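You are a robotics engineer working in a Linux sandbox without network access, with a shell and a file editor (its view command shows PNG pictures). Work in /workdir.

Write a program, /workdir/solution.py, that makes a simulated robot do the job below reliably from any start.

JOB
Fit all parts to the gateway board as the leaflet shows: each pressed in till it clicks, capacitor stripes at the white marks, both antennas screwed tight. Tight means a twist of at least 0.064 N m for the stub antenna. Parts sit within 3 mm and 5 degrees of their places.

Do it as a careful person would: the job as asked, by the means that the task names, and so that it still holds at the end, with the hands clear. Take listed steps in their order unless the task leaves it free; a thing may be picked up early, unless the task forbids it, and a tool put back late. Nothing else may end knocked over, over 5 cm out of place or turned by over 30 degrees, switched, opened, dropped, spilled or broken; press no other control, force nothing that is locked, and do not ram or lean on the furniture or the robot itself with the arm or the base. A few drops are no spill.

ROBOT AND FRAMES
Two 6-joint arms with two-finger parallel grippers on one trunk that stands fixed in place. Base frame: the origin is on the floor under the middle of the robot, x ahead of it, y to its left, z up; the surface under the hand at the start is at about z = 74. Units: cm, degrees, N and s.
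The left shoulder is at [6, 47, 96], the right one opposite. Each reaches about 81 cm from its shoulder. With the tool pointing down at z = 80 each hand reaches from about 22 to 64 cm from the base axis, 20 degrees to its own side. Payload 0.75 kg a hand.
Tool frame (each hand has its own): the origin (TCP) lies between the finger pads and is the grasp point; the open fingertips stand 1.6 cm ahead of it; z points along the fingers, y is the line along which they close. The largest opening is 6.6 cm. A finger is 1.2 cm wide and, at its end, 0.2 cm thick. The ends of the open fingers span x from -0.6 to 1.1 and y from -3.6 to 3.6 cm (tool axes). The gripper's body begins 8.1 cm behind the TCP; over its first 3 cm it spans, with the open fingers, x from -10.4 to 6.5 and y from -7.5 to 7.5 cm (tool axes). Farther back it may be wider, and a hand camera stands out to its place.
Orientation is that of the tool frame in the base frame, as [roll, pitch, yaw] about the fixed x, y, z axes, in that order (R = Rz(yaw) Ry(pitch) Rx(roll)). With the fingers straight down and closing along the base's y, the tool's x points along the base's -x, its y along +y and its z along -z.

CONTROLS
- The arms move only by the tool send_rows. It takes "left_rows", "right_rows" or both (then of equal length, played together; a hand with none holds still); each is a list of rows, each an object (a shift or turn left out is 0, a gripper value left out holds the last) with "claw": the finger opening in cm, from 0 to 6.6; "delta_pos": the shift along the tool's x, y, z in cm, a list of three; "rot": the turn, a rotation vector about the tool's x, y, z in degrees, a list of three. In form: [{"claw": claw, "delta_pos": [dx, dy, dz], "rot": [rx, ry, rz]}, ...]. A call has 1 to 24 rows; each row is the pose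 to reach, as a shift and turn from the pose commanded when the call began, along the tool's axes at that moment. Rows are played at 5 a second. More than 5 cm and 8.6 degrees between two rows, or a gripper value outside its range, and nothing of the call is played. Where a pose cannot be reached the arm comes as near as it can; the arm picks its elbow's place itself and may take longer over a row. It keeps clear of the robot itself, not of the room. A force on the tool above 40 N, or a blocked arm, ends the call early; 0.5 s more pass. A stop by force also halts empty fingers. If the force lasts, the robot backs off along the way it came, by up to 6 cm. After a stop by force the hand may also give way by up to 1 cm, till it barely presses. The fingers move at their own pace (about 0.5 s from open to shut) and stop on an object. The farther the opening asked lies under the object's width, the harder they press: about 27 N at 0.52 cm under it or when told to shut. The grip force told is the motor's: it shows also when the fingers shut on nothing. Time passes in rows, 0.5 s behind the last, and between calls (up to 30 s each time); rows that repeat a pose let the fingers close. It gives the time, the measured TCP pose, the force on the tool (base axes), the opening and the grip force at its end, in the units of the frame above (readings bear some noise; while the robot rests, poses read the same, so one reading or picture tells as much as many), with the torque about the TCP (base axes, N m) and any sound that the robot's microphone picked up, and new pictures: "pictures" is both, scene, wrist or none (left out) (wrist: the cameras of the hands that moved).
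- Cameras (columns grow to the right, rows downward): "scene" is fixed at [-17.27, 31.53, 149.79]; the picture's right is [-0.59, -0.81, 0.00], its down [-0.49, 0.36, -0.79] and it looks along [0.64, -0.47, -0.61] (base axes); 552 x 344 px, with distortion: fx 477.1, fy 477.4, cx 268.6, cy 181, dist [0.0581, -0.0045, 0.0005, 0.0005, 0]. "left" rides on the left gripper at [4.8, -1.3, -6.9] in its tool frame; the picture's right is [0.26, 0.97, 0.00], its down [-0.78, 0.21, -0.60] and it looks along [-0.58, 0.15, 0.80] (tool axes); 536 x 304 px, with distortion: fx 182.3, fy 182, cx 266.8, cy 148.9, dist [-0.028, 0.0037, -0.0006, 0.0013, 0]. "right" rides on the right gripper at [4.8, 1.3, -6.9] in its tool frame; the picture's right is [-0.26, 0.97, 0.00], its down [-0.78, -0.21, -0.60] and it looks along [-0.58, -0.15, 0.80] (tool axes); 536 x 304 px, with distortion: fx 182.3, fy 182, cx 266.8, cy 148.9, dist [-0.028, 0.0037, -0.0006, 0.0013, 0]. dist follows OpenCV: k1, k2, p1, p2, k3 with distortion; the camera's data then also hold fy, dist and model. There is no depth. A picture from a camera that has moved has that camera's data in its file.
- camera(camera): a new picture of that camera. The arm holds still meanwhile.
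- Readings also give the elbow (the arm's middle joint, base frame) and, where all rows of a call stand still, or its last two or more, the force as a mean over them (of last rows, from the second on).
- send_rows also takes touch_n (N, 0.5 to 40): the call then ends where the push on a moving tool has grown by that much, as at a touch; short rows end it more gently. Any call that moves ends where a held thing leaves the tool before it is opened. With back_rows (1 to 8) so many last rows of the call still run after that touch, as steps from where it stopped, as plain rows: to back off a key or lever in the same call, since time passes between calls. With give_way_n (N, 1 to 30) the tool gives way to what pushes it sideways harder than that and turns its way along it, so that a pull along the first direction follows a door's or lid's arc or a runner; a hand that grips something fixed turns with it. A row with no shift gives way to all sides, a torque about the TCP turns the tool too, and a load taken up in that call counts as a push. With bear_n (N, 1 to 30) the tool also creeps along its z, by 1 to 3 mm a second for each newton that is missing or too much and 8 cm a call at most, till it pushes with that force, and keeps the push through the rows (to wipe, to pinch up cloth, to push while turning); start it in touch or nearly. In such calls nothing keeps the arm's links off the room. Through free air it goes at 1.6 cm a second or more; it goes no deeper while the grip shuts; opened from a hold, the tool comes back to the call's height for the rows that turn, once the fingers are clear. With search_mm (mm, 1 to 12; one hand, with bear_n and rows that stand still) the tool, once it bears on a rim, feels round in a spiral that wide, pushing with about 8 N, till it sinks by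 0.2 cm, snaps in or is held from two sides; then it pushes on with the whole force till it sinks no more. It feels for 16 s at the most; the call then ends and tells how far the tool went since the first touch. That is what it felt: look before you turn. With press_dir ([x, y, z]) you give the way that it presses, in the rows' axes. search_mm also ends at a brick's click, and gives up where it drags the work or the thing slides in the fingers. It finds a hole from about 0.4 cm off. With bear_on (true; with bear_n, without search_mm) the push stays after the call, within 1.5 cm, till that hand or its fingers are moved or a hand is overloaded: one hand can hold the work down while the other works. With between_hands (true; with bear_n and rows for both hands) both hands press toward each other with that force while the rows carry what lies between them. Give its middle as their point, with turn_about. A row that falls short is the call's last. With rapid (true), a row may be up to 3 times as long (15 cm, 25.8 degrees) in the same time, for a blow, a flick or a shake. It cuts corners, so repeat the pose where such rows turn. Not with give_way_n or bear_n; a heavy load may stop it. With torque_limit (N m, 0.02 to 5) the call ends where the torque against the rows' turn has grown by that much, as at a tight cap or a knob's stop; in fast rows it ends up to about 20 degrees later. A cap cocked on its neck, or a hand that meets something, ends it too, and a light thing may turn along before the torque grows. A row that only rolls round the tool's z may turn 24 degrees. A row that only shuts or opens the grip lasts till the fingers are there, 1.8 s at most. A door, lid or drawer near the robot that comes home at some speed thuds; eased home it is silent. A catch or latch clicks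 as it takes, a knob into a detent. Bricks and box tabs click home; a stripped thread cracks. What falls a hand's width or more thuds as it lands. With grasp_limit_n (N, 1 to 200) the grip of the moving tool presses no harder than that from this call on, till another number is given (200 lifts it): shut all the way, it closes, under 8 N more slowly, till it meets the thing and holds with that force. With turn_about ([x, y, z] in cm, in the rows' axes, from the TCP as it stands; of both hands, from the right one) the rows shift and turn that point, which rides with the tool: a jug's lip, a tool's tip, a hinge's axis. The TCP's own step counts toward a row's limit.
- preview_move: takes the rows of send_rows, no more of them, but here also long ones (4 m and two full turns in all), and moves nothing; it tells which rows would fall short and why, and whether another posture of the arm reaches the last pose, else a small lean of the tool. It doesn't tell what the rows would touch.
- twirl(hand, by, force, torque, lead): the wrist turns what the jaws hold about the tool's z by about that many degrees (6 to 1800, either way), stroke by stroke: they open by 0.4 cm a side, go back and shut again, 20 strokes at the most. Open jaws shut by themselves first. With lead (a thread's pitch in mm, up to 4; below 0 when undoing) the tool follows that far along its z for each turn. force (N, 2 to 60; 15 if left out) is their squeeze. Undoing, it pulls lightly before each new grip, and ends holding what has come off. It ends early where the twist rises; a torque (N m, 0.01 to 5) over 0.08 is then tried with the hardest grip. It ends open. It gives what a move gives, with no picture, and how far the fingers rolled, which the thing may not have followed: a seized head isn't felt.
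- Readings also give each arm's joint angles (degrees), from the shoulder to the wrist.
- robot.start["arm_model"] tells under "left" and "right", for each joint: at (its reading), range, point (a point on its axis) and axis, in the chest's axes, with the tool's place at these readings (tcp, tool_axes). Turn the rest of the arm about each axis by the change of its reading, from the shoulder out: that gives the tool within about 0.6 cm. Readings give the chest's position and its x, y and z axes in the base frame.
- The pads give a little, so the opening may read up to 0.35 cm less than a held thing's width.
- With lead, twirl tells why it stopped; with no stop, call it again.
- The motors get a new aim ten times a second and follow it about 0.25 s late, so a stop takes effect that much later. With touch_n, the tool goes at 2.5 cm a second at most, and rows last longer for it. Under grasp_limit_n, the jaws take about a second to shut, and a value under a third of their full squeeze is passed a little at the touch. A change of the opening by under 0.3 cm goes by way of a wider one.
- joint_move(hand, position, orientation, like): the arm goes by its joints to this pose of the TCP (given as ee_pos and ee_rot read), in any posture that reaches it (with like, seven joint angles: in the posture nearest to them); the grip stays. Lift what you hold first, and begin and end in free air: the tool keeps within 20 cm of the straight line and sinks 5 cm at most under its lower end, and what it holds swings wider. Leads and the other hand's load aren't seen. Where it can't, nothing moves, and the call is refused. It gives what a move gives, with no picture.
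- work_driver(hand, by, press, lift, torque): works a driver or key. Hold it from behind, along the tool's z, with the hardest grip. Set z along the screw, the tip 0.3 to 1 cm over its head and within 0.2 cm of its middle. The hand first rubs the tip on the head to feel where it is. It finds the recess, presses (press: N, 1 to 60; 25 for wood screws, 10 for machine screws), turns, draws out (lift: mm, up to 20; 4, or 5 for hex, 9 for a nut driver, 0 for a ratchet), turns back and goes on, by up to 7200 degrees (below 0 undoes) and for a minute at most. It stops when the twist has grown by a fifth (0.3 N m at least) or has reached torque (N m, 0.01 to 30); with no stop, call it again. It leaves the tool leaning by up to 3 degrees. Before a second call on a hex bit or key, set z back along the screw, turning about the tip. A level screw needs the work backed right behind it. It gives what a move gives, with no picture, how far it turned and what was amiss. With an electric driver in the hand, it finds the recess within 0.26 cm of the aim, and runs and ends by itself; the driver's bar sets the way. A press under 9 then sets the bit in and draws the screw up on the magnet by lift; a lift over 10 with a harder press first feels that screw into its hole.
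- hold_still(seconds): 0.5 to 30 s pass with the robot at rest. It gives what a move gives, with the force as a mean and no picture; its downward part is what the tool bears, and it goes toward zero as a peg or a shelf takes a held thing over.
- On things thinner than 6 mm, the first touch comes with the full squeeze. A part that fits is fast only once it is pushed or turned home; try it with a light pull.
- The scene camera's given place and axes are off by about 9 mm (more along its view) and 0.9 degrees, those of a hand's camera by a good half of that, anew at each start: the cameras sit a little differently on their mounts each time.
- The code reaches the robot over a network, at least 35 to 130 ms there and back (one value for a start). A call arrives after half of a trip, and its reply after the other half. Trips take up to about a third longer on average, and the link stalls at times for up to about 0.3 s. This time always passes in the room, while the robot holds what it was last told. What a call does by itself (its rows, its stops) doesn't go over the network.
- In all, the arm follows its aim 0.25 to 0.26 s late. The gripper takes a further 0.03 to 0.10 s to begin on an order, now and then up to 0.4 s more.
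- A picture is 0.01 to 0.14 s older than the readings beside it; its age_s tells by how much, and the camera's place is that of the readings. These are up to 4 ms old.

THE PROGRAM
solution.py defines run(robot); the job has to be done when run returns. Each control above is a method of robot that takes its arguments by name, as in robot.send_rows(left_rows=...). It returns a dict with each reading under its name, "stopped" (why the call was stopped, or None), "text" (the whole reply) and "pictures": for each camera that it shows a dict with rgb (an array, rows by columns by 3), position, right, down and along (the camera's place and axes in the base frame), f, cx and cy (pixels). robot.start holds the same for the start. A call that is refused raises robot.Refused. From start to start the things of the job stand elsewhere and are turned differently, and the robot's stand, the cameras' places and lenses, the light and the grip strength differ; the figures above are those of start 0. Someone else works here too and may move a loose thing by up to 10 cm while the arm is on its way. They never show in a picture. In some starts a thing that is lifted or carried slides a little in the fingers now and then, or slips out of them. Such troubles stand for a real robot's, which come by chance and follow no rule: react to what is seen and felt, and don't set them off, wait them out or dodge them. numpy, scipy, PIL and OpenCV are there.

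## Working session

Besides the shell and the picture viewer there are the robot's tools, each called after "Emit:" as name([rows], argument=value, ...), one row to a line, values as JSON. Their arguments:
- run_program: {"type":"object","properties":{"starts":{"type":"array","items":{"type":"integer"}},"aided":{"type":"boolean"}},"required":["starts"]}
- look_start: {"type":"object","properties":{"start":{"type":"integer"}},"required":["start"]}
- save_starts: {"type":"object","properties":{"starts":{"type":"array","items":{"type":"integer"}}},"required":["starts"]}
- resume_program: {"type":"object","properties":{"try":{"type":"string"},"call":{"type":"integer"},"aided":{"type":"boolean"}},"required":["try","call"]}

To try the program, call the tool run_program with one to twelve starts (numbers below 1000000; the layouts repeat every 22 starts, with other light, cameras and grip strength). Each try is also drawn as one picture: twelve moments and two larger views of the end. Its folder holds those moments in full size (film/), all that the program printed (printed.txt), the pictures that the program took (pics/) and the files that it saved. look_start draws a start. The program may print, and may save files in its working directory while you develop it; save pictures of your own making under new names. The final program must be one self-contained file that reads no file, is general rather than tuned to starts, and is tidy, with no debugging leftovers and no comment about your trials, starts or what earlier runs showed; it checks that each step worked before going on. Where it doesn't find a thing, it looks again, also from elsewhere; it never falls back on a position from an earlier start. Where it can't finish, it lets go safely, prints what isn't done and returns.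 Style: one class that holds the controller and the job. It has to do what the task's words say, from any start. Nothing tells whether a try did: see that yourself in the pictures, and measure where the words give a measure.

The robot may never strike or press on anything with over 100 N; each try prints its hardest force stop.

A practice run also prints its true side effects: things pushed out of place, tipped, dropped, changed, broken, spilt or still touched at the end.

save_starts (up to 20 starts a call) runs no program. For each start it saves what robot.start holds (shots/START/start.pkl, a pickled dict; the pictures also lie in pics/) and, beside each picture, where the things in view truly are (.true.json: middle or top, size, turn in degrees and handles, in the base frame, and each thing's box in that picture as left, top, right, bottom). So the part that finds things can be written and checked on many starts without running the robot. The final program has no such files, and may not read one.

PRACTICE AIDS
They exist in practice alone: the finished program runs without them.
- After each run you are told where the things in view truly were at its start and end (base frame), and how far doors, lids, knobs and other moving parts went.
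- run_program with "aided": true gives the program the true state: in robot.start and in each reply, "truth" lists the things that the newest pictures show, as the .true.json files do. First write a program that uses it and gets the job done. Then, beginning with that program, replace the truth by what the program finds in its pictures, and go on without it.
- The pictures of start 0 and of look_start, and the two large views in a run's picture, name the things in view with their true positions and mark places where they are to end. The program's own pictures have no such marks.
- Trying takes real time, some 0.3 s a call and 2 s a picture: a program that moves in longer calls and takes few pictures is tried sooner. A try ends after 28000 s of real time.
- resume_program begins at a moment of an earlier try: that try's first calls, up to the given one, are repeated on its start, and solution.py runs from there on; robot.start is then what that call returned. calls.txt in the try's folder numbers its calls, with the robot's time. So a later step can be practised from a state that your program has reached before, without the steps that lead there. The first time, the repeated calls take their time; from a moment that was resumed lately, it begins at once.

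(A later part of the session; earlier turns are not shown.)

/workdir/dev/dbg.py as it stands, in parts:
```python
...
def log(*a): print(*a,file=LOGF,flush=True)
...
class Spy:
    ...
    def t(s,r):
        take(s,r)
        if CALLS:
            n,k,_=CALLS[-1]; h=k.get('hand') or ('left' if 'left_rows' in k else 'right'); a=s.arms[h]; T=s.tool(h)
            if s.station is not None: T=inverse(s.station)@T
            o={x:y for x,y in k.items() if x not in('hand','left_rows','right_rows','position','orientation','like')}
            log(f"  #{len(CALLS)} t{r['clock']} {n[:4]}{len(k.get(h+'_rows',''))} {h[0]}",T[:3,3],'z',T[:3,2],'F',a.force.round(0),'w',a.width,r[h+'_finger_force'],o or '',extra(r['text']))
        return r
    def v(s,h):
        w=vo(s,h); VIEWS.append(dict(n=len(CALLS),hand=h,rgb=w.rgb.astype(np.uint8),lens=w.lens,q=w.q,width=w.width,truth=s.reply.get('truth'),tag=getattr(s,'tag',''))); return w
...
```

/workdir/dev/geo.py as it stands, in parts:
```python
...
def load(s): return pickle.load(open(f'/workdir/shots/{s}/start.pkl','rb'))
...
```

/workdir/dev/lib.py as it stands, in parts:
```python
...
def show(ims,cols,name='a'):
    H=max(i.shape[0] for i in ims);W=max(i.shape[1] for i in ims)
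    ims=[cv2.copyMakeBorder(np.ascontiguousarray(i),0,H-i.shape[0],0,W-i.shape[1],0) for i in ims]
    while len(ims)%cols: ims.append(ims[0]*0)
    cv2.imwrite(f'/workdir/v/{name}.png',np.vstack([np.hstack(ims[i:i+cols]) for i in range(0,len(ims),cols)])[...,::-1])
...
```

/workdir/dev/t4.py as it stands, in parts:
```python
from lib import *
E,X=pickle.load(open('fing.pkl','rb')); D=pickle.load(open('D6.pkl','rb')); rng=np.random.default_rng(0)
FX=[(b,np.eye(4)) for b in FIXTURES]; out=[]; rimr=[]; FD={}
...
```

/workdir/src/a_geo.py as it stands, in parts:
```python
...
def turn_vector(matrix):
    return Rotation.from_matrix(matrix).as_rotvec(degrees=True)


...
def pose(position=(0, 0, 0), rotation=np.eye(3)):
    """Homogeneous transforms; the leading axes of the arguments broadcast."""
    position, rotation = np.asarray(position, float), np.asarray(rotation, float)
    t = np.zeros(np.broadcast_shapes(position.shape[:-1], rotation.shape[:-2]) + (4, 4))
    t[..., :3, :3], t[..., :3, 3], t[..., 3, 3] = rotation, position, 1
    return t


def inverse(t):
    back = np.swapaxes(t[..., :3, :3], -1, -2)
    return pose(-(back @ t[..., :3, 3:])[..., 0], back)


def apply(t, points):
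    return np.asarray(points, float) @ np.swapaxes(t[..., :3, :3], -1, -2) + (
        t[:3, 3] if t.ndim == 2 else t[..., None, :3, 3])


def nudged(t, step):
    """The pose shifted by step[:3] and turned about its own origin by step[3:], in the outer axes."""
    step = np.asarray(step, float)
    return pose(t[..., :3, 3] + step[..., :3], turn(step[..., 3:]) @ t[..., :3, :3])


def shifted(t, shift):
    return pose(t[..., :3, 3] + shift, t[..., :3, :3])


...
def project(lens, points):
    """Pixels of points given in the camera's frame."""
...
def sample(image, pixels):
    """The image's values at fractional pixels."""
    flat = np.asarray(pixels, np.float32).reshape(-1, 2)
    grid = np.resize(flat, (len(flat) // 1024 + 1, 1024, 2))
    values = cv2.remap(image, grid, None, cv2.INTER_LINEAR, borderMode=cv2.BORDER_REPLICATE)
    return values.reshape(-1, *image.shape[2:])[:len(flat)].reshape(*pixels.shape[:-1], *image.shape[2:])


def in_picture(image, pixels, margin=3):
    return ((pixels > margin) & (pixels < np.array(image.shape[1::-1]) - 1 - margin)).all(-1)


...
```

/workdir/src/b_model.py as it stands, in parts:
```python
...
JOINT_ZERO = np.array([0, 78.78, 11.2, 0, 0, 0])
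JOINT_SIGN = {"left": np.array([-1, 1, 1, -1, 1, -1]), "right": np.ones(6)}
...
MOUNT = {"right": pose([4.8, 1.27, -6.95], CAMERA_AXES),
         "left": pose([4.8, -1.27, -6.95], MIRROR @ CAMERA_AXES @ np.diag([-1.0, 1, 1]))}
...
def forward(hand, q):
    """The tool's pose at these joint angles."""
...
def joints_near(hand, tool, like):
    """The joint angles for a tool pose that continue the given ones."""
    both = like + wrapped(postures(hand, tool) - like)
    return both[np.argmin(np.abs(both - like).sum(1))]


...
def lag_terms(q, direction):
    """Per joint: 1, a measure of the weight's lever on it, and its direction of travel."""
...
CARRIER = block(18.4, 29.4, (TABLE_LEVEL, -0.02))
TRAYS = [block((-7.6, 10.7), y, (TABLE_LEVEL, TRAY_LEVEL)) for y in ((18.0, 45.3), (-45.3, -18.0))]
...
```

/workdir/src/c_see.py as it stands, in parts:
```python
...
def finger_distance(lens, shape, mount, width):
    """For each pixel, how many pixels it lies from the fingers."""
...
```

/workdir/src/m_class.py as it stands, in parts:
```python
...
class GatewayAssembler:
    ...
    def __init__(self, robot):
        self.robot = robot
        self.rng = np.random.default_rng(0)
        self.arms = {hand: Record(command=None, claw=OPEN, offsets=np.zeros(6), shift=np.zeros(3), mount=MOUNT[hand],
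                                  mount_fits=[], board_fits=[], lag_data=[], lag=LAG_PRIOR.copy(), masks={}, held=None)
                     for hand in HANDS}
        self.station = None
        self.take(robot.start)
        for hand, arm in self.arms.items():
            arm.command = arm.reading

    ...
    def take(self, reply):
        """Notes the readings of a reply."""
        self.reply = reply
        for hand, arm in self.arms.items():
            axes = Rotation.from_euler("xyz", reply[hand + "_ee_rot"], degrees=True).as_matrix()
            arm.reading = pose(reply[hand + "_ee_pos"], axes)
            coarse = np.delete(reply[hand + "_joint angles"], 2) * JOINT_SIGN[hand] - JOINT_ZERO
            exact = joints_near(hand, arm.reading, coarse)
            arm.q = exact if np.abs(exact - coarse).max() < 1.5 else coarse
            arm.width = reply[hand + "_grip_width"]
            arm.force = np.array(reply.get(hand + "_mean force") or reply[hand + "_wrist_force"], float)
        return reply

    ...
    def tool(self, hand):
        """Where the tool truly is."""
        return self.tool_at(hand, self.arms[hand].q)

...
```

```bash
cd /workdir/runs; grep -v send1 006_start0/log.txt | cut -c1-260; echo; grep -v '#' 006_start12/log.txt | cut -c1-200; grep -i 'stop\|force' 006_start12/log.txt | cut -c1-300; grep -v '#' 006_start13/log.txt | grep board | cut -c1-200
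```

```text
  #1 t2.5 join0 r [ 26.94 -62.03  97.24] z [ 0.01 -0.01 -1.  ] F [ 7. -4.  2.] w 6.62 0.0  
  #2 t3.8 join0 l [26.99 13.97 97.26] z [ 0.   -0.01 -1.  ] F [ 7. -9.  2.] w 6.59 0.0  
  #4 t5.9 join0 l [40.02 16.2  96.93] z [-0.  0. -1.] F [-10.   9.  -3.] w 6.59 0.2  
  #6 t8.1 join0 l [51.99 18.07 97.09] z [ 0.09 -0.   -1.  ] F [-15.   9.  -4.] w 6.59 0.0  
  #8 t10.1 join0 l [60.   24.31 96.86] z [ 0.3   0.01 -0.95] F [ 3. -1.  4.] w 6.59 0.0  
  #10 t13.3 join0 l [ 24.96  44.85 100.18] z [ 0.01 -0.   -1.  ] F [ 6. -4.  2.] w 6.59 0.1  
  #11 t14.1 join0 r [ 26.94 -61.97  96.79] z [-0.01  0.   -1.  ] F [-6.  3. -4.] w 6.62 0.0  
  #13 t16.3 join0 r [ 39.89 -61.91  96.95] z [-0.01  0.   -1.  ] F [-8.  2. -4.] w 6.62 0.2  
  #15 t18.6 join0 r [ 53.04 -61.93  97.09] z [ 0.01 -0.   -1.  ] F [-15.   4.  -4.] w 6.62 0.2  
  #17 t20.6 join0 r [ 61.95 -61.98  97.2 ] z [ 0.26 -0.   -0.97] F [-18.   5.  -4.] w 6.62 0.0  
  #19 t23.0 join0 r [ 59.84 -25.55  96.56] z [ 0.3  -0.   -0.95] F [15.  8.  0.] w 6.62 0.1  
  #21 t24.9 join0 r [ 52.11 -26.05  96.9 ] z [ 0. -0. -1.] F [16.  7.  2.] w 6.62 0.0  
  #23 t27.3 join0 r [ 40.08 -25.98  97.03] z [ 0.  0. -1.] F [10.  5.  1.] w 6.62 0.0  
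  #25 t29.4 join0 r [ 27.07 -25.95  97.1 ] z [ 0.01  0.01 -1.  ] F [6. 5. 2.] w 6.62 0.0  
mount left True
mount left True
mount right True
mount right True
guess [ 53.5 -24.5  76.8] 1.0
  #27 t34.4 join0 r [-3.    0.91 17.8 ] z [ 0.09  0.   -1.  ] F [-12.  -5.  -3.] w 6.62 0.0  
board True [ 52.95 -24.27  76.7 ] [ 0.    0.   -1.26] [ 0.72  0.2   0.09 -1.1   0.12 -1.32] [0.1  0.   0.03] [-0.    0.24 -0.29  0.66 -0.46 -0.35] [ -0.4    2.08  -0.15  23.63  -0.11 -17.3 ]
  #29 t39.0 join0 r [-5.04  0.21 10.99] z [ 0.42  0.01 -0.91] F [10.  6. -2.] w 6.62 0.1  
board True [ 52.76 -26.03  77.  ] [ 0.    0.   -0.49] [ 0.   -0.1  -0.2  -3.07  2.18 -4.77] [ 0.  0. -0.] [ 0.03  0.24 -0.25  0.43 -0.45  0.29] [-0.48  0.44 -0.43  0.37 -0.57  0.03]
  #31 t43.3 join0 r [-2.96 -5.02  8.28] z [ 0. -0. -1.] F [-11.  -4.   0.] w 6.62 0.1  
board True [ 52.68 -26.09  76.97] [ 0.    0.   -0.87] [ 0.   -0.12 -0.11 -3.1   2.21 -4.35] [ 0.  0. -0.] [ 0.04  0.25 -0.27  0.48 -0.47  0.29] [-0.57  0.   -0.43  0.38  0.17  0.71]
  #33 t47.3 join0 r [-3.18  4.88  6.57] z [ 0.57  0.01 -0.82] F [ 9.  6. -5.] w 6.62 0.1  
board True [ 52.59 -26.1   76.9 ] [ 0.    0.   -0.83] [-0.   -0.2   0.15 -3.03  2.08 -4.41] [ 0. -0. -0.] [ 0.04  0.25 -0.25  0.5  -0.5   0.29] [-0.21  1.24  0.07  0.1  -0.48 -0.2 ]
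  #35 t52.4 join0 r [ 0.02 -4.37  8.33] z [-0.    0.17 -0.98] F [-13.  -2.   1.] w 6.62 0.0  
board True [ 52.55 -26.15  76.99] [ 0.    0.   -0.88] [ 0.   -0.32  0.2  -3.14  2.18 -4.32] [ 0.  0. -0.] [ 0.04  0.24 -0.29  0.43 -0.43  0.29] [-0.1   0.01 -1.43  1.   -0.62 -0.34]
  #37 t57.6 join0 r [ 0.35 -5.1   8.25] z [ 0. -0. -1.] F [-10.  -4.  -1.] w 6.62 0.1  
board True [ 52.58 -26.15  77.  ] [ 0.    0.   -0.77] [-0.   -0.29  0.19 -3.19  2.16 -4.38] [-0. -0. -0.] [ 0.02  0.22 -0.3   0.37 -0.45  0.29] [ 0.26  0.77 -0.17  0.94  2.16  0.56]
  #39 t62.1 join0 r [-5.12 -3.06  3.92] z [ 0.64  0.01 -0.77] F [ 7.  3. -8.] w 6.62 0.2  
board True [ 52.54 -26.13  76.94] [ 0.    0.   -0.68] [-0.   -0.39  0.35 -3.16  2.02 -4.47] [ 0. -0. -0.] [ 0.03  0.24 -0.25  0.4  -0.42  0.29] [-0.83  0.62  0.06  0.36  0.93  0.35]
  #41 t67.3 join0 r [-7.44 16.32  0.67] z [-0.   -0.31 -0.95] F [14. 16. -3.] w 6.62 0.0  stops so far: 1 | stopped (right hand): the arm was blocked (hand on something outside); the commanded pose is now the measured one
board True [ 52.74 -26.02  76.68] [ 0.    0.   -0.79] [ 0.    0.26 -0.25 -3.11  2.06 -4.38] [-0. -0.  0.] [ 0.03  0.25 -0.22  0.38 -0.42  0.29] [ 0.93  1.15  1.31  1.27 -0.91  1.02]
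  #43 t70.7 join0 r [-7.6  16.89  0.82] z [-0.07 -0.16 -0.98] F [-14. -13.   2.] w 6.62 0.1  stops so far: 2, the hardest at 48 N | stopped (right hand): the force on the tool passed its limit at 48 N (the readings are from after the stop); the commanded pose 
board True [ 52.75 -26.01  76.66] [ 0.   0.  -0.8] [ 0.    0.31 -0.28 -3.12  2.08 -4.35] [ 0. -0.  0.] [ 0.03  0.25 -0.22  0.35 -0.42  0.29] [ 0.38  0.68  0.04  0.41 -1.    1.41]
  #45 t74.3 join0 r [-7.75 14.76  2.73] z [-0.19  0.31 -0.93] F [-11.  -3.   2.] w 6.62 0.1  stops so far: 3, the hardest at 48 N | stopped (right hand): the force on the tool passed its limit at 40 N (the readings are from after the stop); the commanded pose 
board True [ 52.75 -26.    76.67] [ 0.    0.   -0.77] [ 0.    0.31 -0.3  -3.1   2.09 -4.39] [ 0. -0.  0.] [ 0.04  0.25 -0.23  0.37 -0.43  0.29] [-0.35  0.42 -0.28 -2.79 -0.2   0.3 ]
misfit [[ 0.07 -0.05  0.04  0.2  -0.05  0.21]
 [ 0.05 -0.07  0.08  0.12  0.03  0.17]
 [-0.09  0.13  0.45 -0.32  0.01 -0.25]
 [-0.13  0.11  0.44 -0.45  0.17 -0.23]
 [ 1.18 -0.63  0.55 -0.23  3.37 -0.63]
 [-0.16 -0.    0.69  1.18  1.    0.24]
 [-0.87 -1.44 -0.25  1.13  1.42  0.12]
 [-0.3   1.92  0.52  0.42  0.43  0.43]
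 [-1.53 -2.37 -2.43  1.21  0.04 -0.96]
 [ 0.64 -0.38 -1.28  1.31  2.51  0.39]
 [ 0.06  0.53  0.38  1.13  2.01  0.32]
 [ 0.75  0.67  1.11  1.23 -0.64  0.83]
 [ 0.59  0.62  0.01  0.66 -1.01  1.46]
 [-0.35  0.42 -0.28 -2.79 -0.2   0.3 ]]
  #47 t78.5 join0 r [-25.21 -36.36  20.42] z [ 0. -0. -1.] F [ 6. -4.  0.] w 6.62 0.2  stops so far: 3, the hardest at 48 N
  #48 t81.2 join0 l [-9.46 16.48 16.35] z [ 0.29 -0.5  -0.82] F [-12.  16.  -2.] w 6.59 0.0  stops so far: 3, the hardest at 48 N
lboard True [ 52.63 -25.52  76.76] [-0.63 -0.15 -0.49  0.35 -0.53  0.48] [-0.01 -0.34 -0.09] [-0.39  0.31 -0.27 -0.44 -0.07 -0.3 ]
  #50 t85.6 join0 l [-4.42 17.18 12.3 ] z [ 0.21 -0.53 -0.82] F [-16.  17.  -1.] w 6.59 0.1  stops so far: 3, the hardest at 48 N
lboard False [ 52.63 -25.52  76.76] [-0.63 -0.15 -0.49  0.35 -0.53  0.48] [-0.01 -0.34 -0.09] [-0.39  0.31 -0.27 -0.44 -0.07 -0.3 ]
skip left [ 46.27 -15.16  89.08]
skip left [52.86 -9.04 87.02]
skip left [51.31 -9.95 82.7 ]
skip left [ 51.85 -14.89  84.95]
misfit [[-0.23 -0.52  0.9  -0.32 -0.44  0.72]
 [-0.25 -0.55  0.94 -0.39 -0.35  0.68]
 [ 0.06  0.68  0.38 -0.18  9.91 -1.5 ]
 [-0.11  0.12  0.33 -0.32  0.04 -0.22]
 [-0.15  0.11  0.33 -0.45  0.2  -0.21]
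 [ 1.14 -0.66  0.57 -0.15  3.37 -0.59]
 [-0.18 -0.11  0.65  1.33  0.99  0.24]
 [-0.72 -1.57 -0.26  1.23  1.41  0.17]
 [-0.35  1.78  0.46  0.59  0.38  0.4 ]
 [-1.36 -2.48 -2.42  1.24 -0.   -0.89]
 [ 0.76 -0.42 -1.28  1.4   2.48  0.43]
 [ 0.03  0.5   0.21  1.5   1.83  0.45]
 [ 0.6   0.69  1.1   1.27 -0.68  0.86]
 [ 0.48  0.6   0.01  0.7  -1.02  1.51]
 [-0.32  0.27 -0.28 -2.77 -0.22  0.41]]
[[ 0.02  0.   -0.17]
 [-0.17  1.38 -0.66]
 [ 0.02  0.55 -0.57]
 [-0.03  0.16 -0.27]
 [ 0.06  0.02 -0.15]
 [ 0.03  0.   -0.29]]
real 129.99770998954773 cpu 22.380957334

mount left True
mount left True
mount right True
mount right True
guess [45.5 -9.5 76.8] 0.9979716
board True [ 47.21 -10.07  76.93] [0.   0.   1.38] [-0.01 -0.6  -0.4   1.11 -0.47  1.45] [-0.6   0.02 -0.1 ] [ 0.24  0.63 -1.22 -0.46  0.35  0.91] [ 0.6   0.07  4.67 -1.62  7.76  2.5 ]
board True [ 48.8  -10.08  76.63] [ 0.    0.   -0.21] [ 0.    0.02 -0.12  0.13 -2.35  4.09] [-0.  0.  0.] [ 0.12  0.62 -1.22 -0.21  0.44  0.29] [-0.15 -0.21 -0.24 -0.09 -0.83 -0.03]
board True [ 48.85 -10.09  76.7 ] [ 0.    0.   -0.06] [-0.   -0.12 -0.06  0.03 -2.35  3.96] [-0.  0.  0.] [ 0.12  0.63 -1.18 -0.22  0.47  0.29] [ 0.87  0.02  0.26  0.55  0.55 -0.44]
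board True [ 48.84 -10.1   76.65] [ 0.   0.  -0.1] [ 0.   -0.17  0.07  0.07 -2.48  4.  ] [0. 0. 0.] [ 0.1   0.63 -1.16 -0.17  0.51  0.29] [ 0.05  0.18 -0.51 -0.39 -0.92  0.16]
board True [ 48.84 -10.06  76.61] [ 0.    0.   -0.21] [ 0.   -0.02 -0.1   0.08 -2.3   4.08] [ 0. -0.  0.] [ 0.12  0.66 -1.17 -0.27  0.44  0.28] [-0.12  0.31  0.13 -0.41 -0.75 -1.56]
board True [ 48.91 -10.03  76.57] [ 0.    0.   -0.11] [-0.    0.11 -0.26  0.08 -2.29  3.97] [-0. -0.  0.] [ 0.1   0.63 -1.16 -0.28  0.45  0.29] [ 1.08 -0.06  1.08 -0.    0.35 -0.18]
board True [ 48.93 -10.03  76.5 ] [ 0.    0.   -0.12] [ 0.    0.19 -0.32  0.07 -2.3   3.99] [-0. -0.  0.] [ 0.11  0.62 -1.13 -0.28  0.44  0.29] [-0.06 -0.4  -0.38 -0.25 -0.23 -0.05]
skip right [49.46 -5.66 80.08]
board True [ 48.91 -10.05  76.54] [ 0.    0.   -0.06] [-0.    0.07 -0.19  0.05 -2.34  3.93] [0. 0. 0.] [ 0.11  0.62 -1.13 -0.29  0.45  0.29] [ 1.38  0.52  0.29  0.53 -0.22 -1.17]
board True [ 48.88 -10.07  76.62] [ 0.    0.   -0.06] [-0.   -0.02 -0.11  0.03 -2.32  3.93] [ 0. -0.  0.] [ 0.12  0.63 -1.17 -0.3   0.43  0.29] [ 1.09  1.07  0.15 -0.54  0.01 -0.35]
misfit [[ 0.02 -0.03  0.08 -0.02 -0.05 -0.05]
 [ 0.03 -0.02  0.01  0.01  0.04 -0.  ]
 [-0.07 -0.05  0.78 -0.29 -0.06 -0.04]
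 [-0.07 -0.11  0.8  -0.36 -0.01 -0.17]
 [-0.71 -0.14  0.05 -0.08  0.72  0.42]
 [-1.36 -0.38 -0.42 -0.8  -1.57  0.74]
 [-0.12 -0.55  0.33  0.93  0.78 -0.15]
 [-0.43 -0.27 -1.38 -0.97 -1.99  0.4 ]
 [-0.2   0.31 -0.26 -0.61 -1.07 -1.52]
 [ 1.09  0.39  1.26 -0.22  0.04 -0.18]
 [-0.39 -0.97 -0.32 -0.87 -0.31  0.03]
 [ 0.99  0.44  0.21  0.58 -0.3  -1.09]
 [ 1.09  1.07  0.15 -0.54  0.01 -0.35]]
lboard True [48.89 -9.89 76.77] [ 0.84  0.06 -0.64 -1.65 -0.87 -1.76] [ 0.05 -0.26 -0.15] [-0.16  0.11 -0.17 -0.13 -0.23 -0.67]
lboard False [48.89 -9.89 76.77] [ 0.84  0.06 -0.64 -1.65 -0.87 -1.76] [ 0.05 -0.26 -0.15] [-0.16  0.11 -0.17 -0.13 -0.23 -0.67]
lboard True [ 48.85 -10.03  76.68] [-0.02  0.48 -0.59 -0.   -1.99 -4.81] [ 0.01 -0.02 -0.04] [-0.14  0.17 -0.24 -0.07 -0.12  0.  ]
lboard True [48.82 -9.96 76.57] [ 0.12  0.58 -0.54 -0.08 -1.95 -4.84] [ 0.01 -0.03  0.02] [-0.1   0.1  -0.29  0.04 -0.16  0.05]
lboard True [48.92 -9.95 76.52] [ 0.27  0.55 -0.43 -0.06 -2.09 -4.53] [ 0.01 -0.12  0.03] [-0.1   0.16 -0.27  0.2  -0.15  0.04]
lboard True [ 48.97 -10.03  76.5 ] [ 0.22  0.75 -0.72 -0.05 -2.05 -4.51] [ 0.01 -0.08  0.04] [-0.1   0.15 -0.25  0.15 -0.13  0.04]
misfit [[ 0.33  0.04  0.55  0.73 -0.68 -0.09]
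 [ 0.34  0.05  0.48  0.76 -0.59 -0.04]
 [-0.59  1.51  2.08  0.29 -0.08 -0.6 ]
 [-0.17 -0.47  1.12 -0.35  1.05  0.22]
 [-0.68  0.32 -2.44 -0.86 -2.93  0.1 ]
 [ 0.12 -0.29 -0.58 -2.13  1.21 -0.86]
 [ 1.37 -0.42 -0.05 -0.    2.83  0.16]
 [-0.06 -0.03  0.95 -0.26 -0.08 -0.04]
 [-0.07 -0.08  0.97 -0.33 -0.03 -0.17]
 [-0.83 -0.08  0.04 -0.14  0.76  0.44]
 [-1.36 -0.19 -0.23 -0.73 -1.52  0.8 ]
 [-0.08 -0.62  0.25  0.82  0.83 -0.12]
 [-0.71 -0.27 -1.47 -0.83 -1.93  0.48]
 [-0.27  0.21 -0.39 -0.61 -0.98 -1.51]
 [ 1.06  0.18  1.08 -0.29  0.12 -0.16]
 [-0.29 -1.1  -0.22 -0.6  -0.18  0.21]
 [ 1.26  0.33  0.26  0.58 -0.27 -1.07]
 [ 1.3   1.18  0.31 -0.49  0.29 -0.3 ]]
[[-0.    0.   -0.2 ]
 [-0.22  1.48 -0.72]
 [ 0.02  0.45 -0.56]
 [ 0.    0.31 -0.29]
 [ 0.12 -0.09 -0.23]
 [ 0.01  0.   -0.34]]
real 152.0819375514984 cpu 29.16036954
  #41 t66.6 join0 r [-2.68 -9.79  3.08] z [ 0.15  0.   -0.99] F [2. 2. 0.] w 6.6 0.0  stops so far: 1, the hardest at 43 N | stopped (right hand): the force on the tool passed its limit at 43 N (the readings are from after the stop); the commanded pose is now the measured one
  #42 t67.4 send1 r [-2.63 -9.71  3.14] z [ 0.16 -0.   -0.99] F [ 4.  3. -1.] w 6.61 0.1 {'pictures': 'wrist'} stops so far: 1, the hardest at 43 N
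  #43 t70.5 join0 r [-0.61 -2.69  5.85] z [ 0.19  0.54 -0.82] F [ 9.  6. -5.] w 6.61 0.1  stops so far: 1, the hardest at 43 N
  #44 t71.3 send1 r [-0.61 -2.69  5.87] z [ 0.19  0.54 -0.82] F [ 8.  6. -4.] w 6.61 0.1 {'pictures': 'wrist'} stops so far: 1, the hardest at 43 N
  #45 t75.0 join0 r [-21.9  -51.95  20.47] z [ 0. -0. -1.] F [ 6. -3.  0.] w 6.61 0.0  stops so far: 1, the hardest at 43 N
  #46 t76.8 join0 l [-8.91 16.51 16.51] z [ 0.29 -0.5  -0.81] F [-7.  7. -0.] w 6.6 0.0  stops so far: 1, the hardest at 43 N
  #47 t77.7 send1 l [-8.87 16.47 16.55] z [ 0.29 -0.5  -0.81] F [-7.  7.  1.] w 6.6 0.1 {'pictures': 'wrist'} stops so far: 1, the hardest at 43 N
  #48 t81.8 join0 l [-4.63 16.73 12.47] z [ 0.2  -0.54 -0.82] F [-8.  7.  1.] w 6.6 0.0  stops so far: 1, the hardest at 43 N
  #49 t82.7 send1 l [-4.6  16.68 12.48] z [ 0.2  -0.54 -0.82] F [-9.  6.  1.] w 6.6 0.1 {'pictures': 'wrist'} stops so far: 1, the hardest at 43 N
  #50 t85.2 join0 l [-6.12 10.06 12.51] z [ 0.36 -0.21 -0.91] F [-8. 12.  0.] w 6.6 0.1  stops so far: 1, the hardest at 43 N
  #51 t86.1 send1 l [-6.1  10.06 12.51] z [ 0.37 -0.21 -0.91] F [-7. 12.  0.] w 6.6 0.1 {'pictures': 'wrist'} stops so far: 1, the hardest at 43 N
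  #52 t91.0 join0 l [ 0.28 16.1  10.53] z [-0.09 -0.49 -0.87] F [-14.   8.   0.] w 6.6 0.0  stops so far: 1, the hardest at 43 N
  #53 t91.8 send1 l [ 0.28 16.08 10.54] z [-0.09 -0.49 -0.87] F [-9.  6.  1.] w 6.6 0.2 {'pictures': 'wrist'} stops so far: 1, the hardest at 43 N
  #54 t97.2 join0 l [-1.68 15.84  5.24] z [ 0.21 -0.6  -0.77] F [10. -6. -6.] w 6.6 0.0  stops so far: 1, the hardest at 43 N
  #55 t98.0 send1 l [-1.69 15.84  5.25] z [ 0.21 -0.6  -0.77] F [10. -6. -6.] w 6.6 0.2 {'pictures': 'wrist'} stops so far: 1, the hardest at 43 N
  #56 t102.2 join0 l [-0.47 10.22  8.5 ] z [ 0.06 -0.17 -0.98] F [-9.  9.  0.] w 6.6 0.1  stops so far: 1, the hardest at 43 N
  #57 t103.1 send1 l [-0.37 10.1   8.83] z [ 0.07 -0.17 -0.98] F [ 1. -1.  2.] w 6.6 0.1 {'pictures': 'wrist'} stops so far: 1, the hardest at 43 N
board True [ 51.74 -23.68  76.6 ] [ 0.    0.   -0.68] [ 0.81 -0.17 -0.06 -0.41 -0.   -0.71] [-0.04  0.02  0.07] [-0.74 -0.32  0.84  0.62 -0.17 -0.73] [ -0.08   0.19   4.95  41.21  14.28 -21.48]
board True [ 52.67 -25.25  76.63] [ 0.    0.   -0.61] [ 1.69  0.22 -0.05 -5.07  0.12 -1.78] [-0.07  0.1  -0.01] [-0.71 -0.34  0.92  1.5  -0.22 -0.3 ] [-0.35 -6.45 -0.25 -2.71 -0.29 -2.64]
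board True [ 53.44 -26.96  76.86] [ 0.    0.   -1.71] [-0.   -0.15  0.11 -5.75  0.33 -1.94] [-0.  0. -0.] [-0.71 -0.32  0.92  0.57 -0.08 -0.31] [ 0.42  0.4  -0.71  1.17  1.14  0.01]
board True [ 53.39 -26.96  76.84] [ 0.    0.   -1.72] [-0.   -0.24  0.3  -5.7   0.3  -1.95] [ 0.  0. -0.] [-0.75 -0.32  0.92  0.56 -0.14 -0.31] [ 0.1   1.76 -0.33  0.17  0.17 -0.34]
board True [ 53.35 -27.03  76.88] [ 0.    0.   -1.89] [ 0.   -0.24  0.25 -5.81  0.47 -1.76] [ 0.  0. -0.] [-0.72 -0.34  0.87  0.45 -0.12 -0.31] [-0.26  0.06 -1.29  0.85 -0.93 -1.12]
board True [ 53.42 -26.99  76.92] [ 0.    0.   -1.72] [-0.   -0.2   0.16 -5.82  0.44 -1.92] [-0. -0. -0.] [-0.76 -0.35  0.86  0.41 -0.08 -0.31] [ 0.04  0.8   0.55 -0.58  2.23  0.35]
board True [ 53.36 -26.95  76.85] [ 0.   0.  -1.4] [-0.   -0.39  0.5  -5.73  0.12 -2.23] [ 0. -0. -0.] [-0.75 -0.33  0.92  0.46 -0.04 -0.31] [-0.64  0.98  0.02  0.46  0.96  1.13]
board True [ 53.55 -26.87  76.69] [ 0.    0.   -1.53] [ 0.    0.1   0.   -5.74  0.19 -2.09] [-0. -0.  0.] [-0.77 -0.31  0.94  0.45 -0.03 -0.32] [ 2.56 -0.1   0.96  0.62  1.01  0.94]
board True [ 53.49 -26.89  76.73] [ 0.    0.   -1.54] [-0.   -0.05  0.15 -5.72  0.19 -2.09] [0. 0. 0.] [-0.76 -0.3   0.95  0.44 -0.04 -0.32] [-1.81 -1.17 -1.9   1.02  0.48  0.55]
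board True [ 53.49 -26.89  76.69] [ 0.    0.   -1.51] [-0.   -0.06  0.15 -5.69  0.15 -2.14] [-0. -0.  0.] [-0.78 -0.31  0.98  0.49 -0.   -0.32] [-1.62 -1.28 -1.89  1.03  0.57  0.33]
lboard True [ 53.44 -26.38  76.8 ] [ 0.27 -0.1  -0.7  -1.5  -1.02 -1.79] [ 0.09 -0.82 -0.12] [-0.44 -0.25  0.78 -0.27 -0.03 -1.43]
lboard True [ 53.07 -26.02  76.66] [ 0.56  0.23 -0.73 -3.65 -1.53 -3.62] [ 0.07 -0.04  0.03] [-0.41 -0.27  0.67 -0.36  0.19 -0.67]
```

```bash
cd /workdir/dev; cat > t5.py <<'E'
from lib import *
E,X=pickle.load(open('fing.pkl','rb'))
sets=[]
def qof(r,h):
    T=pose(r[h+'_ee_pos'],Rotation.from_euler('xyz',r[h+'_ee_rot'],degrees=True).as_matrix()); return joints_near(h,T,np.delete(r[h+'_joint angles'],2)*JOINT_SIGN[h]-JOINT_ZERO)
for s in (0,12,13):
    L=pickle.load(open(f'../runs/006_start{s}/log.pkl','rb')); a=L['arms']['right']; Q=np.array([qof(c[2],'right') for c in L['calls']]); rows=[]
    for f in a['board_fits']:
        i=np.abs(Q-f.q).sum(1).argmin()
        if L['calls'][i-1][2]['stopped']: continue
        rows.append((f.q,f.camera,f.weight,np.sign(Q[i]-Q[i-2])))
    sets.append((s,rows,a['mount_fits'][0].camera,L['station']))
D=pickle.load(open('D6.pkl','rb'))
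for s in (1,6,8):
    rows=[];pq=None
    for l in D:
        if not str(l['run']).endswith(str(s)): continue
        q=qof(l['read'],'right')
        if l['ok'] and pq is not None: rows.append((q,pose(l['C'],l['R']),np.diag([1/.033]*3+[1/.1]*3),np.clip((q-pq)/.3,-1,1)))
        pq=q
    sets.append((s,rows,nudged(MOUNT['right'],X[s,'right']+[0,0,.045,0,0,0]),pose([48.2,-29.8,76.8])))
def fit(names,show=False):
    tot=[]
    def feats(q,d):
        lv=lag_terms(q,d)[:,1]; F=[]
        for n in names:
            k,j=n[0],int(n[1]); v=np.zeros(6); v[j]={'g':lv[j],'b':d[j],'s':np.tanh(lv[j]*20),'l':q[j]/57.3,'c':np.cos(np.radians(q[j])),'n':np.sin(np.radians(q[j]))}[k]; F.append(v)
        return np.array(F).reshape(-1,6)
    out=[]
    for s,rows,m,st in sets:
        q,C,W,d=map(np.array,zip(*rows)); F=np.array([feats(a,b) for a,b in zip(q,d)])
        def res(x):
            S=nudged(st,[*x[:3],0,0,x[3]]); M=nudged(m,x[10:16]); cam=inverse(S)@forward('right',q+x[4:10]+np.einsum('nkj,k->nj',F,x[16:]))@M
            miss=np.c_[cam[:,:3,3]-C[:,:3,3],turn_vector(cam[:,:3,:3]@np.swapaxes(C[:,:3,:3],1,2))]
            return np.r_[(W@miss[...,None]).ravel(),x[4:10]/[.3,1,1,4,4,4],x[10:16]/[.1,.1,.1,.2,.2,.2],x[16:]/1.]
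        r=least_squares(res,np.zeros(16+len(names))); tot.append(np.sqrt(np.mean(r.fun[:6*len(q)]**2))); out.append(r.x[16:])
        if show: print(s,(st[:3,3]+r.x[:3]),r.x[3:16])
    print(names,np.array(tot)); 
    if names: print(np.array(out).T)
np.set_printoptions(precision=2)
fit([],True)
for k in 'gsblcn':
    fit([k+str(j) for j in ((1,2,3,4) if k in 'gs' else range(6))])
E
python t5.py
```

```text
0 [ 52.52 -26.15  76.98] [-0.22  0.   -0.47  0.42 -3.17  2.03 -4.5  -0.01  0.    0.03 -0.04  0.01 -0.01]
12 [ 48.9  -10.05  76.58] [ 0.13 -0.    0.05 -0.18  0.04 -2.32  3.93 -0.01 -0.01  0.08 -0.06 -0.    0.01]
13 [ 53.52 -26.88  76.65] [-1.04  0.    0.01  0.08 -5.68  0.16 -2.09 -0.02  0.01  0.1  -0.03  0.03 -0.01]
1 [ 48.13 -30.29  76.84] [-0.26  0.   -0.11 -0.04 -1.07  0.05 -1.26 -0.02  0.01 -0.   -0.11  0.07 -0.01]
6 [ 48.08 -30.29  76.74] [-0.35  0.    0.02 -0.15 -0.99  0.33 -0.89 -0.01 -0.    0.03 -0.07 -0.04 -0.  ]
8 [ 48.09 -29.99  76.77] [-0.06 -0.    0.03 -0.3   0.17  0.21 -2.74 -0.01 -0.    0.    0.   -0.03 -0.01]
[] [0.93 0.75 1.36 1.05 0.83 0.86]
['g1', 'g2', 'g3', 'g4'] [0.81 0.71 1.35 0.99 0.78 0.81]
[[-0.27  0.1  -0.07  0.31  0.   -0.14]
 [ 0.05  0.17  0.13  0.14  0.35  0.46]
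 [ 0.2   0.19 -0.04 -0.45 -0.02 -0.02]
 [ 0.51 -0.11  0.1  -0.18 -0.23 -0.21]]
['s1', 's2', 's3', 's4'] [0.83 0.73 1.35 1.04 0.82 0.86]
[[-0.23 -0.02  0.01 -0.06  0.01  0.01]
 [ 0.19 -0.05  0.04 -0.02 -0.08 -0.15]
 [ 0.06  0.03  0.02 -0.07 -0.01 -0.  ]
 [ 0.16 -0.03  0.01 -0.02 -0.04 -0.03]]
['b0', 'b1', 'b2', 'b3', 'b4', 'b5'] [0.82 0.69 1.28 0.95 0.75 0.8 ]
[[-0.06 -0.02 -0.02 -0.02 -0.01 -0.02]
 [-0.01 -0.    0.08  0.01 -0.02 -0.03]
 [ 0.01 -0.04  0.13 -0.02 -0.06 -0.05]
 [-0.03 -0.04 -0.02 -0.   -0.02 -0.02]
 [ 0.02 -0.02  0.15  0.03 -0.01 -0.01]
 [-0.02  0.01  0.01 -0.05 -0.03 -0.04]]
['l0', 'l1', 'l2', 'l3', 'l4', 'l5'] [0.89 0.69 1.3  0.98 0.79 0.81]
[[-0.13 -0.23 -0.14 -0.09 -0.01 -0.02]
 [-0.12 -0.16  0.02  0.02 -0.11 -0.21]
 [ 0.01 -0.15  0.05 -0.13 -0.18 -0.22]
 [-0.04 -0.03  0.04  0.3   0.02  0.03]
 [ 0.07 -0.03  0.12 -0.04 -0.07 -0.1 ]
 [ 0.03  0.02  0.01 -0.02 -0.   -0.01]]
['c0', 'c1', 'c2', 'c3', 'c4', 'c5'] [0.9  0.71 1.3  0.98 0.79 0.81]
[[ 0.57  0.35  0.56  0.15 -0.01 -0.  ]
 [-0.31 -0.19 -0.16  0.05 -0.14 -0.25]
 [ 0.03  0.13  0.03  0.17  0.2   0.23]
 [ 0.06 -0.06 -0.14  0.5   0.03 -0.08]
 [ 0.   -0.01 -0.09  0.16  0.12  0.16]
 [-0.04  0.    0.08  0.03 -0.    0.  ]]
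['n0', 'n1', 'n2', 'n3', 'n4', 'n5'] [0.89 0.69 1.24 0.99 0.8  0.84]
[[-0.1  -0.3  -0.18 -0.14 -0.07 -0.1 ]
 [-0.17 -0.16 -0.24  0.13 -0.05 -0.17]
 [ 0.11 -0.32 -0.57 -0.1  -0.26 -0.24]
 [-0.03 -0.03  0.04  0.27  0.04  0.05]
 [ 0.11 -0.04  0.13  0.12  0.13  0.14]
 [ 0.04  0.03  0.01 -0.02  0.   -0.01]]
```

```bash
cd /workdir/dev; cat >> lib.py <<'E'
def load(run):
    L=pickle.load(open(f'/workdir/runs/{run}/log.pkl','rb')); V=[]; masks={}
    for d in L['views']:
        a=L['arms'][d['hand']]; v=Record(**d); v.rgb=v.rgb.astype(np.float32)
        v.tool=shifted(forward(v.hand,v.q+a['offsets']),a['shift']); v.camera=v.tool@a['mount']; k=(v.hand,round(v.width,1))
        if k not in masks: masks[k]=finger_distance(v.lens,v.rgb.shape,a['mount'],k[1])
        v.finger_distance=masks[k]; V.append(v)
    return L,V
def orthos(V,z,x0,x1,y0,y1,res,frame=np.eye(4)):
    X,Y=np.meshgrid(np.arange(x1,x0,-1/res),np.arange(y1,y0,-1/res),indexing='ij'); P=apply(frame,np.stack([X,Y,X*0+z],-1)); best=X*0; out=np.zeros(X.shape+(3,))
    for v in V:
        l=apply(inverse(v.camera),P); uv=project(v.lens,l); d=P-v.camera[:3,3]; w=np.abs(d[...,2])/np.linalg.norm(d,axis=-1)**3*in_picture(v.rgb,uv,1)*(l[...,2]>1)*(sample(v.finger_distance,uv)>1)
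        m=w>best; out[m]=sample(v.rgb,uv)[m]; best[m]=w[m]
    return out.clip(0,255).astype(np.uint8)
E
cat > t6.py <<'E'
from lib import *
ims=[]
for s in (0,12,13):
    L,V=load(f'006_start{s}'); im=orthos(V[:12],74.3,10,95,-105,60,5.5)
    f=lambda P:np.c_[(60-P[:,1])*5.5,(95-P[:,0])*5.5]
    for b in TRAYS+[CARRIER]: cv2.polylines(im,[cv2.convexHull(f(apply(L['station'],b.vertices)).astype(np.int32))],True,(255,255,0),1)
    for x in range(20,95,10): cv2.putText(im,str(x),(2,int((95-x)*5.5)+4),0,.4,(255,0,0))
    ims.append(im)
show(ims,2)
print([(t['name'],t['centre'],t['size']) for t in L['views'][5]['truth']][-3:], L['views'][5]['truth'][0])
E
python t6.py
```

```text
[('capacitor', [64.0, -59.3, 75.5], [2.2, 2.2, 3.6]), ('capacitor', [44.5, -42.0, 75.4], [2.2, 2.2, 3.6]), ('radio card', [35.8, -38.3, 74.6], [3.4, 1.2, 3.5])] {'name': 'medium shield can', 'centre': [47.0, 25.2, 74.6], 'size': [3.7, 2.9, 1.2], 'yaw': -152.0, 'tilt': 0, 'foot_top_z': [74.0, 75.2]}
```

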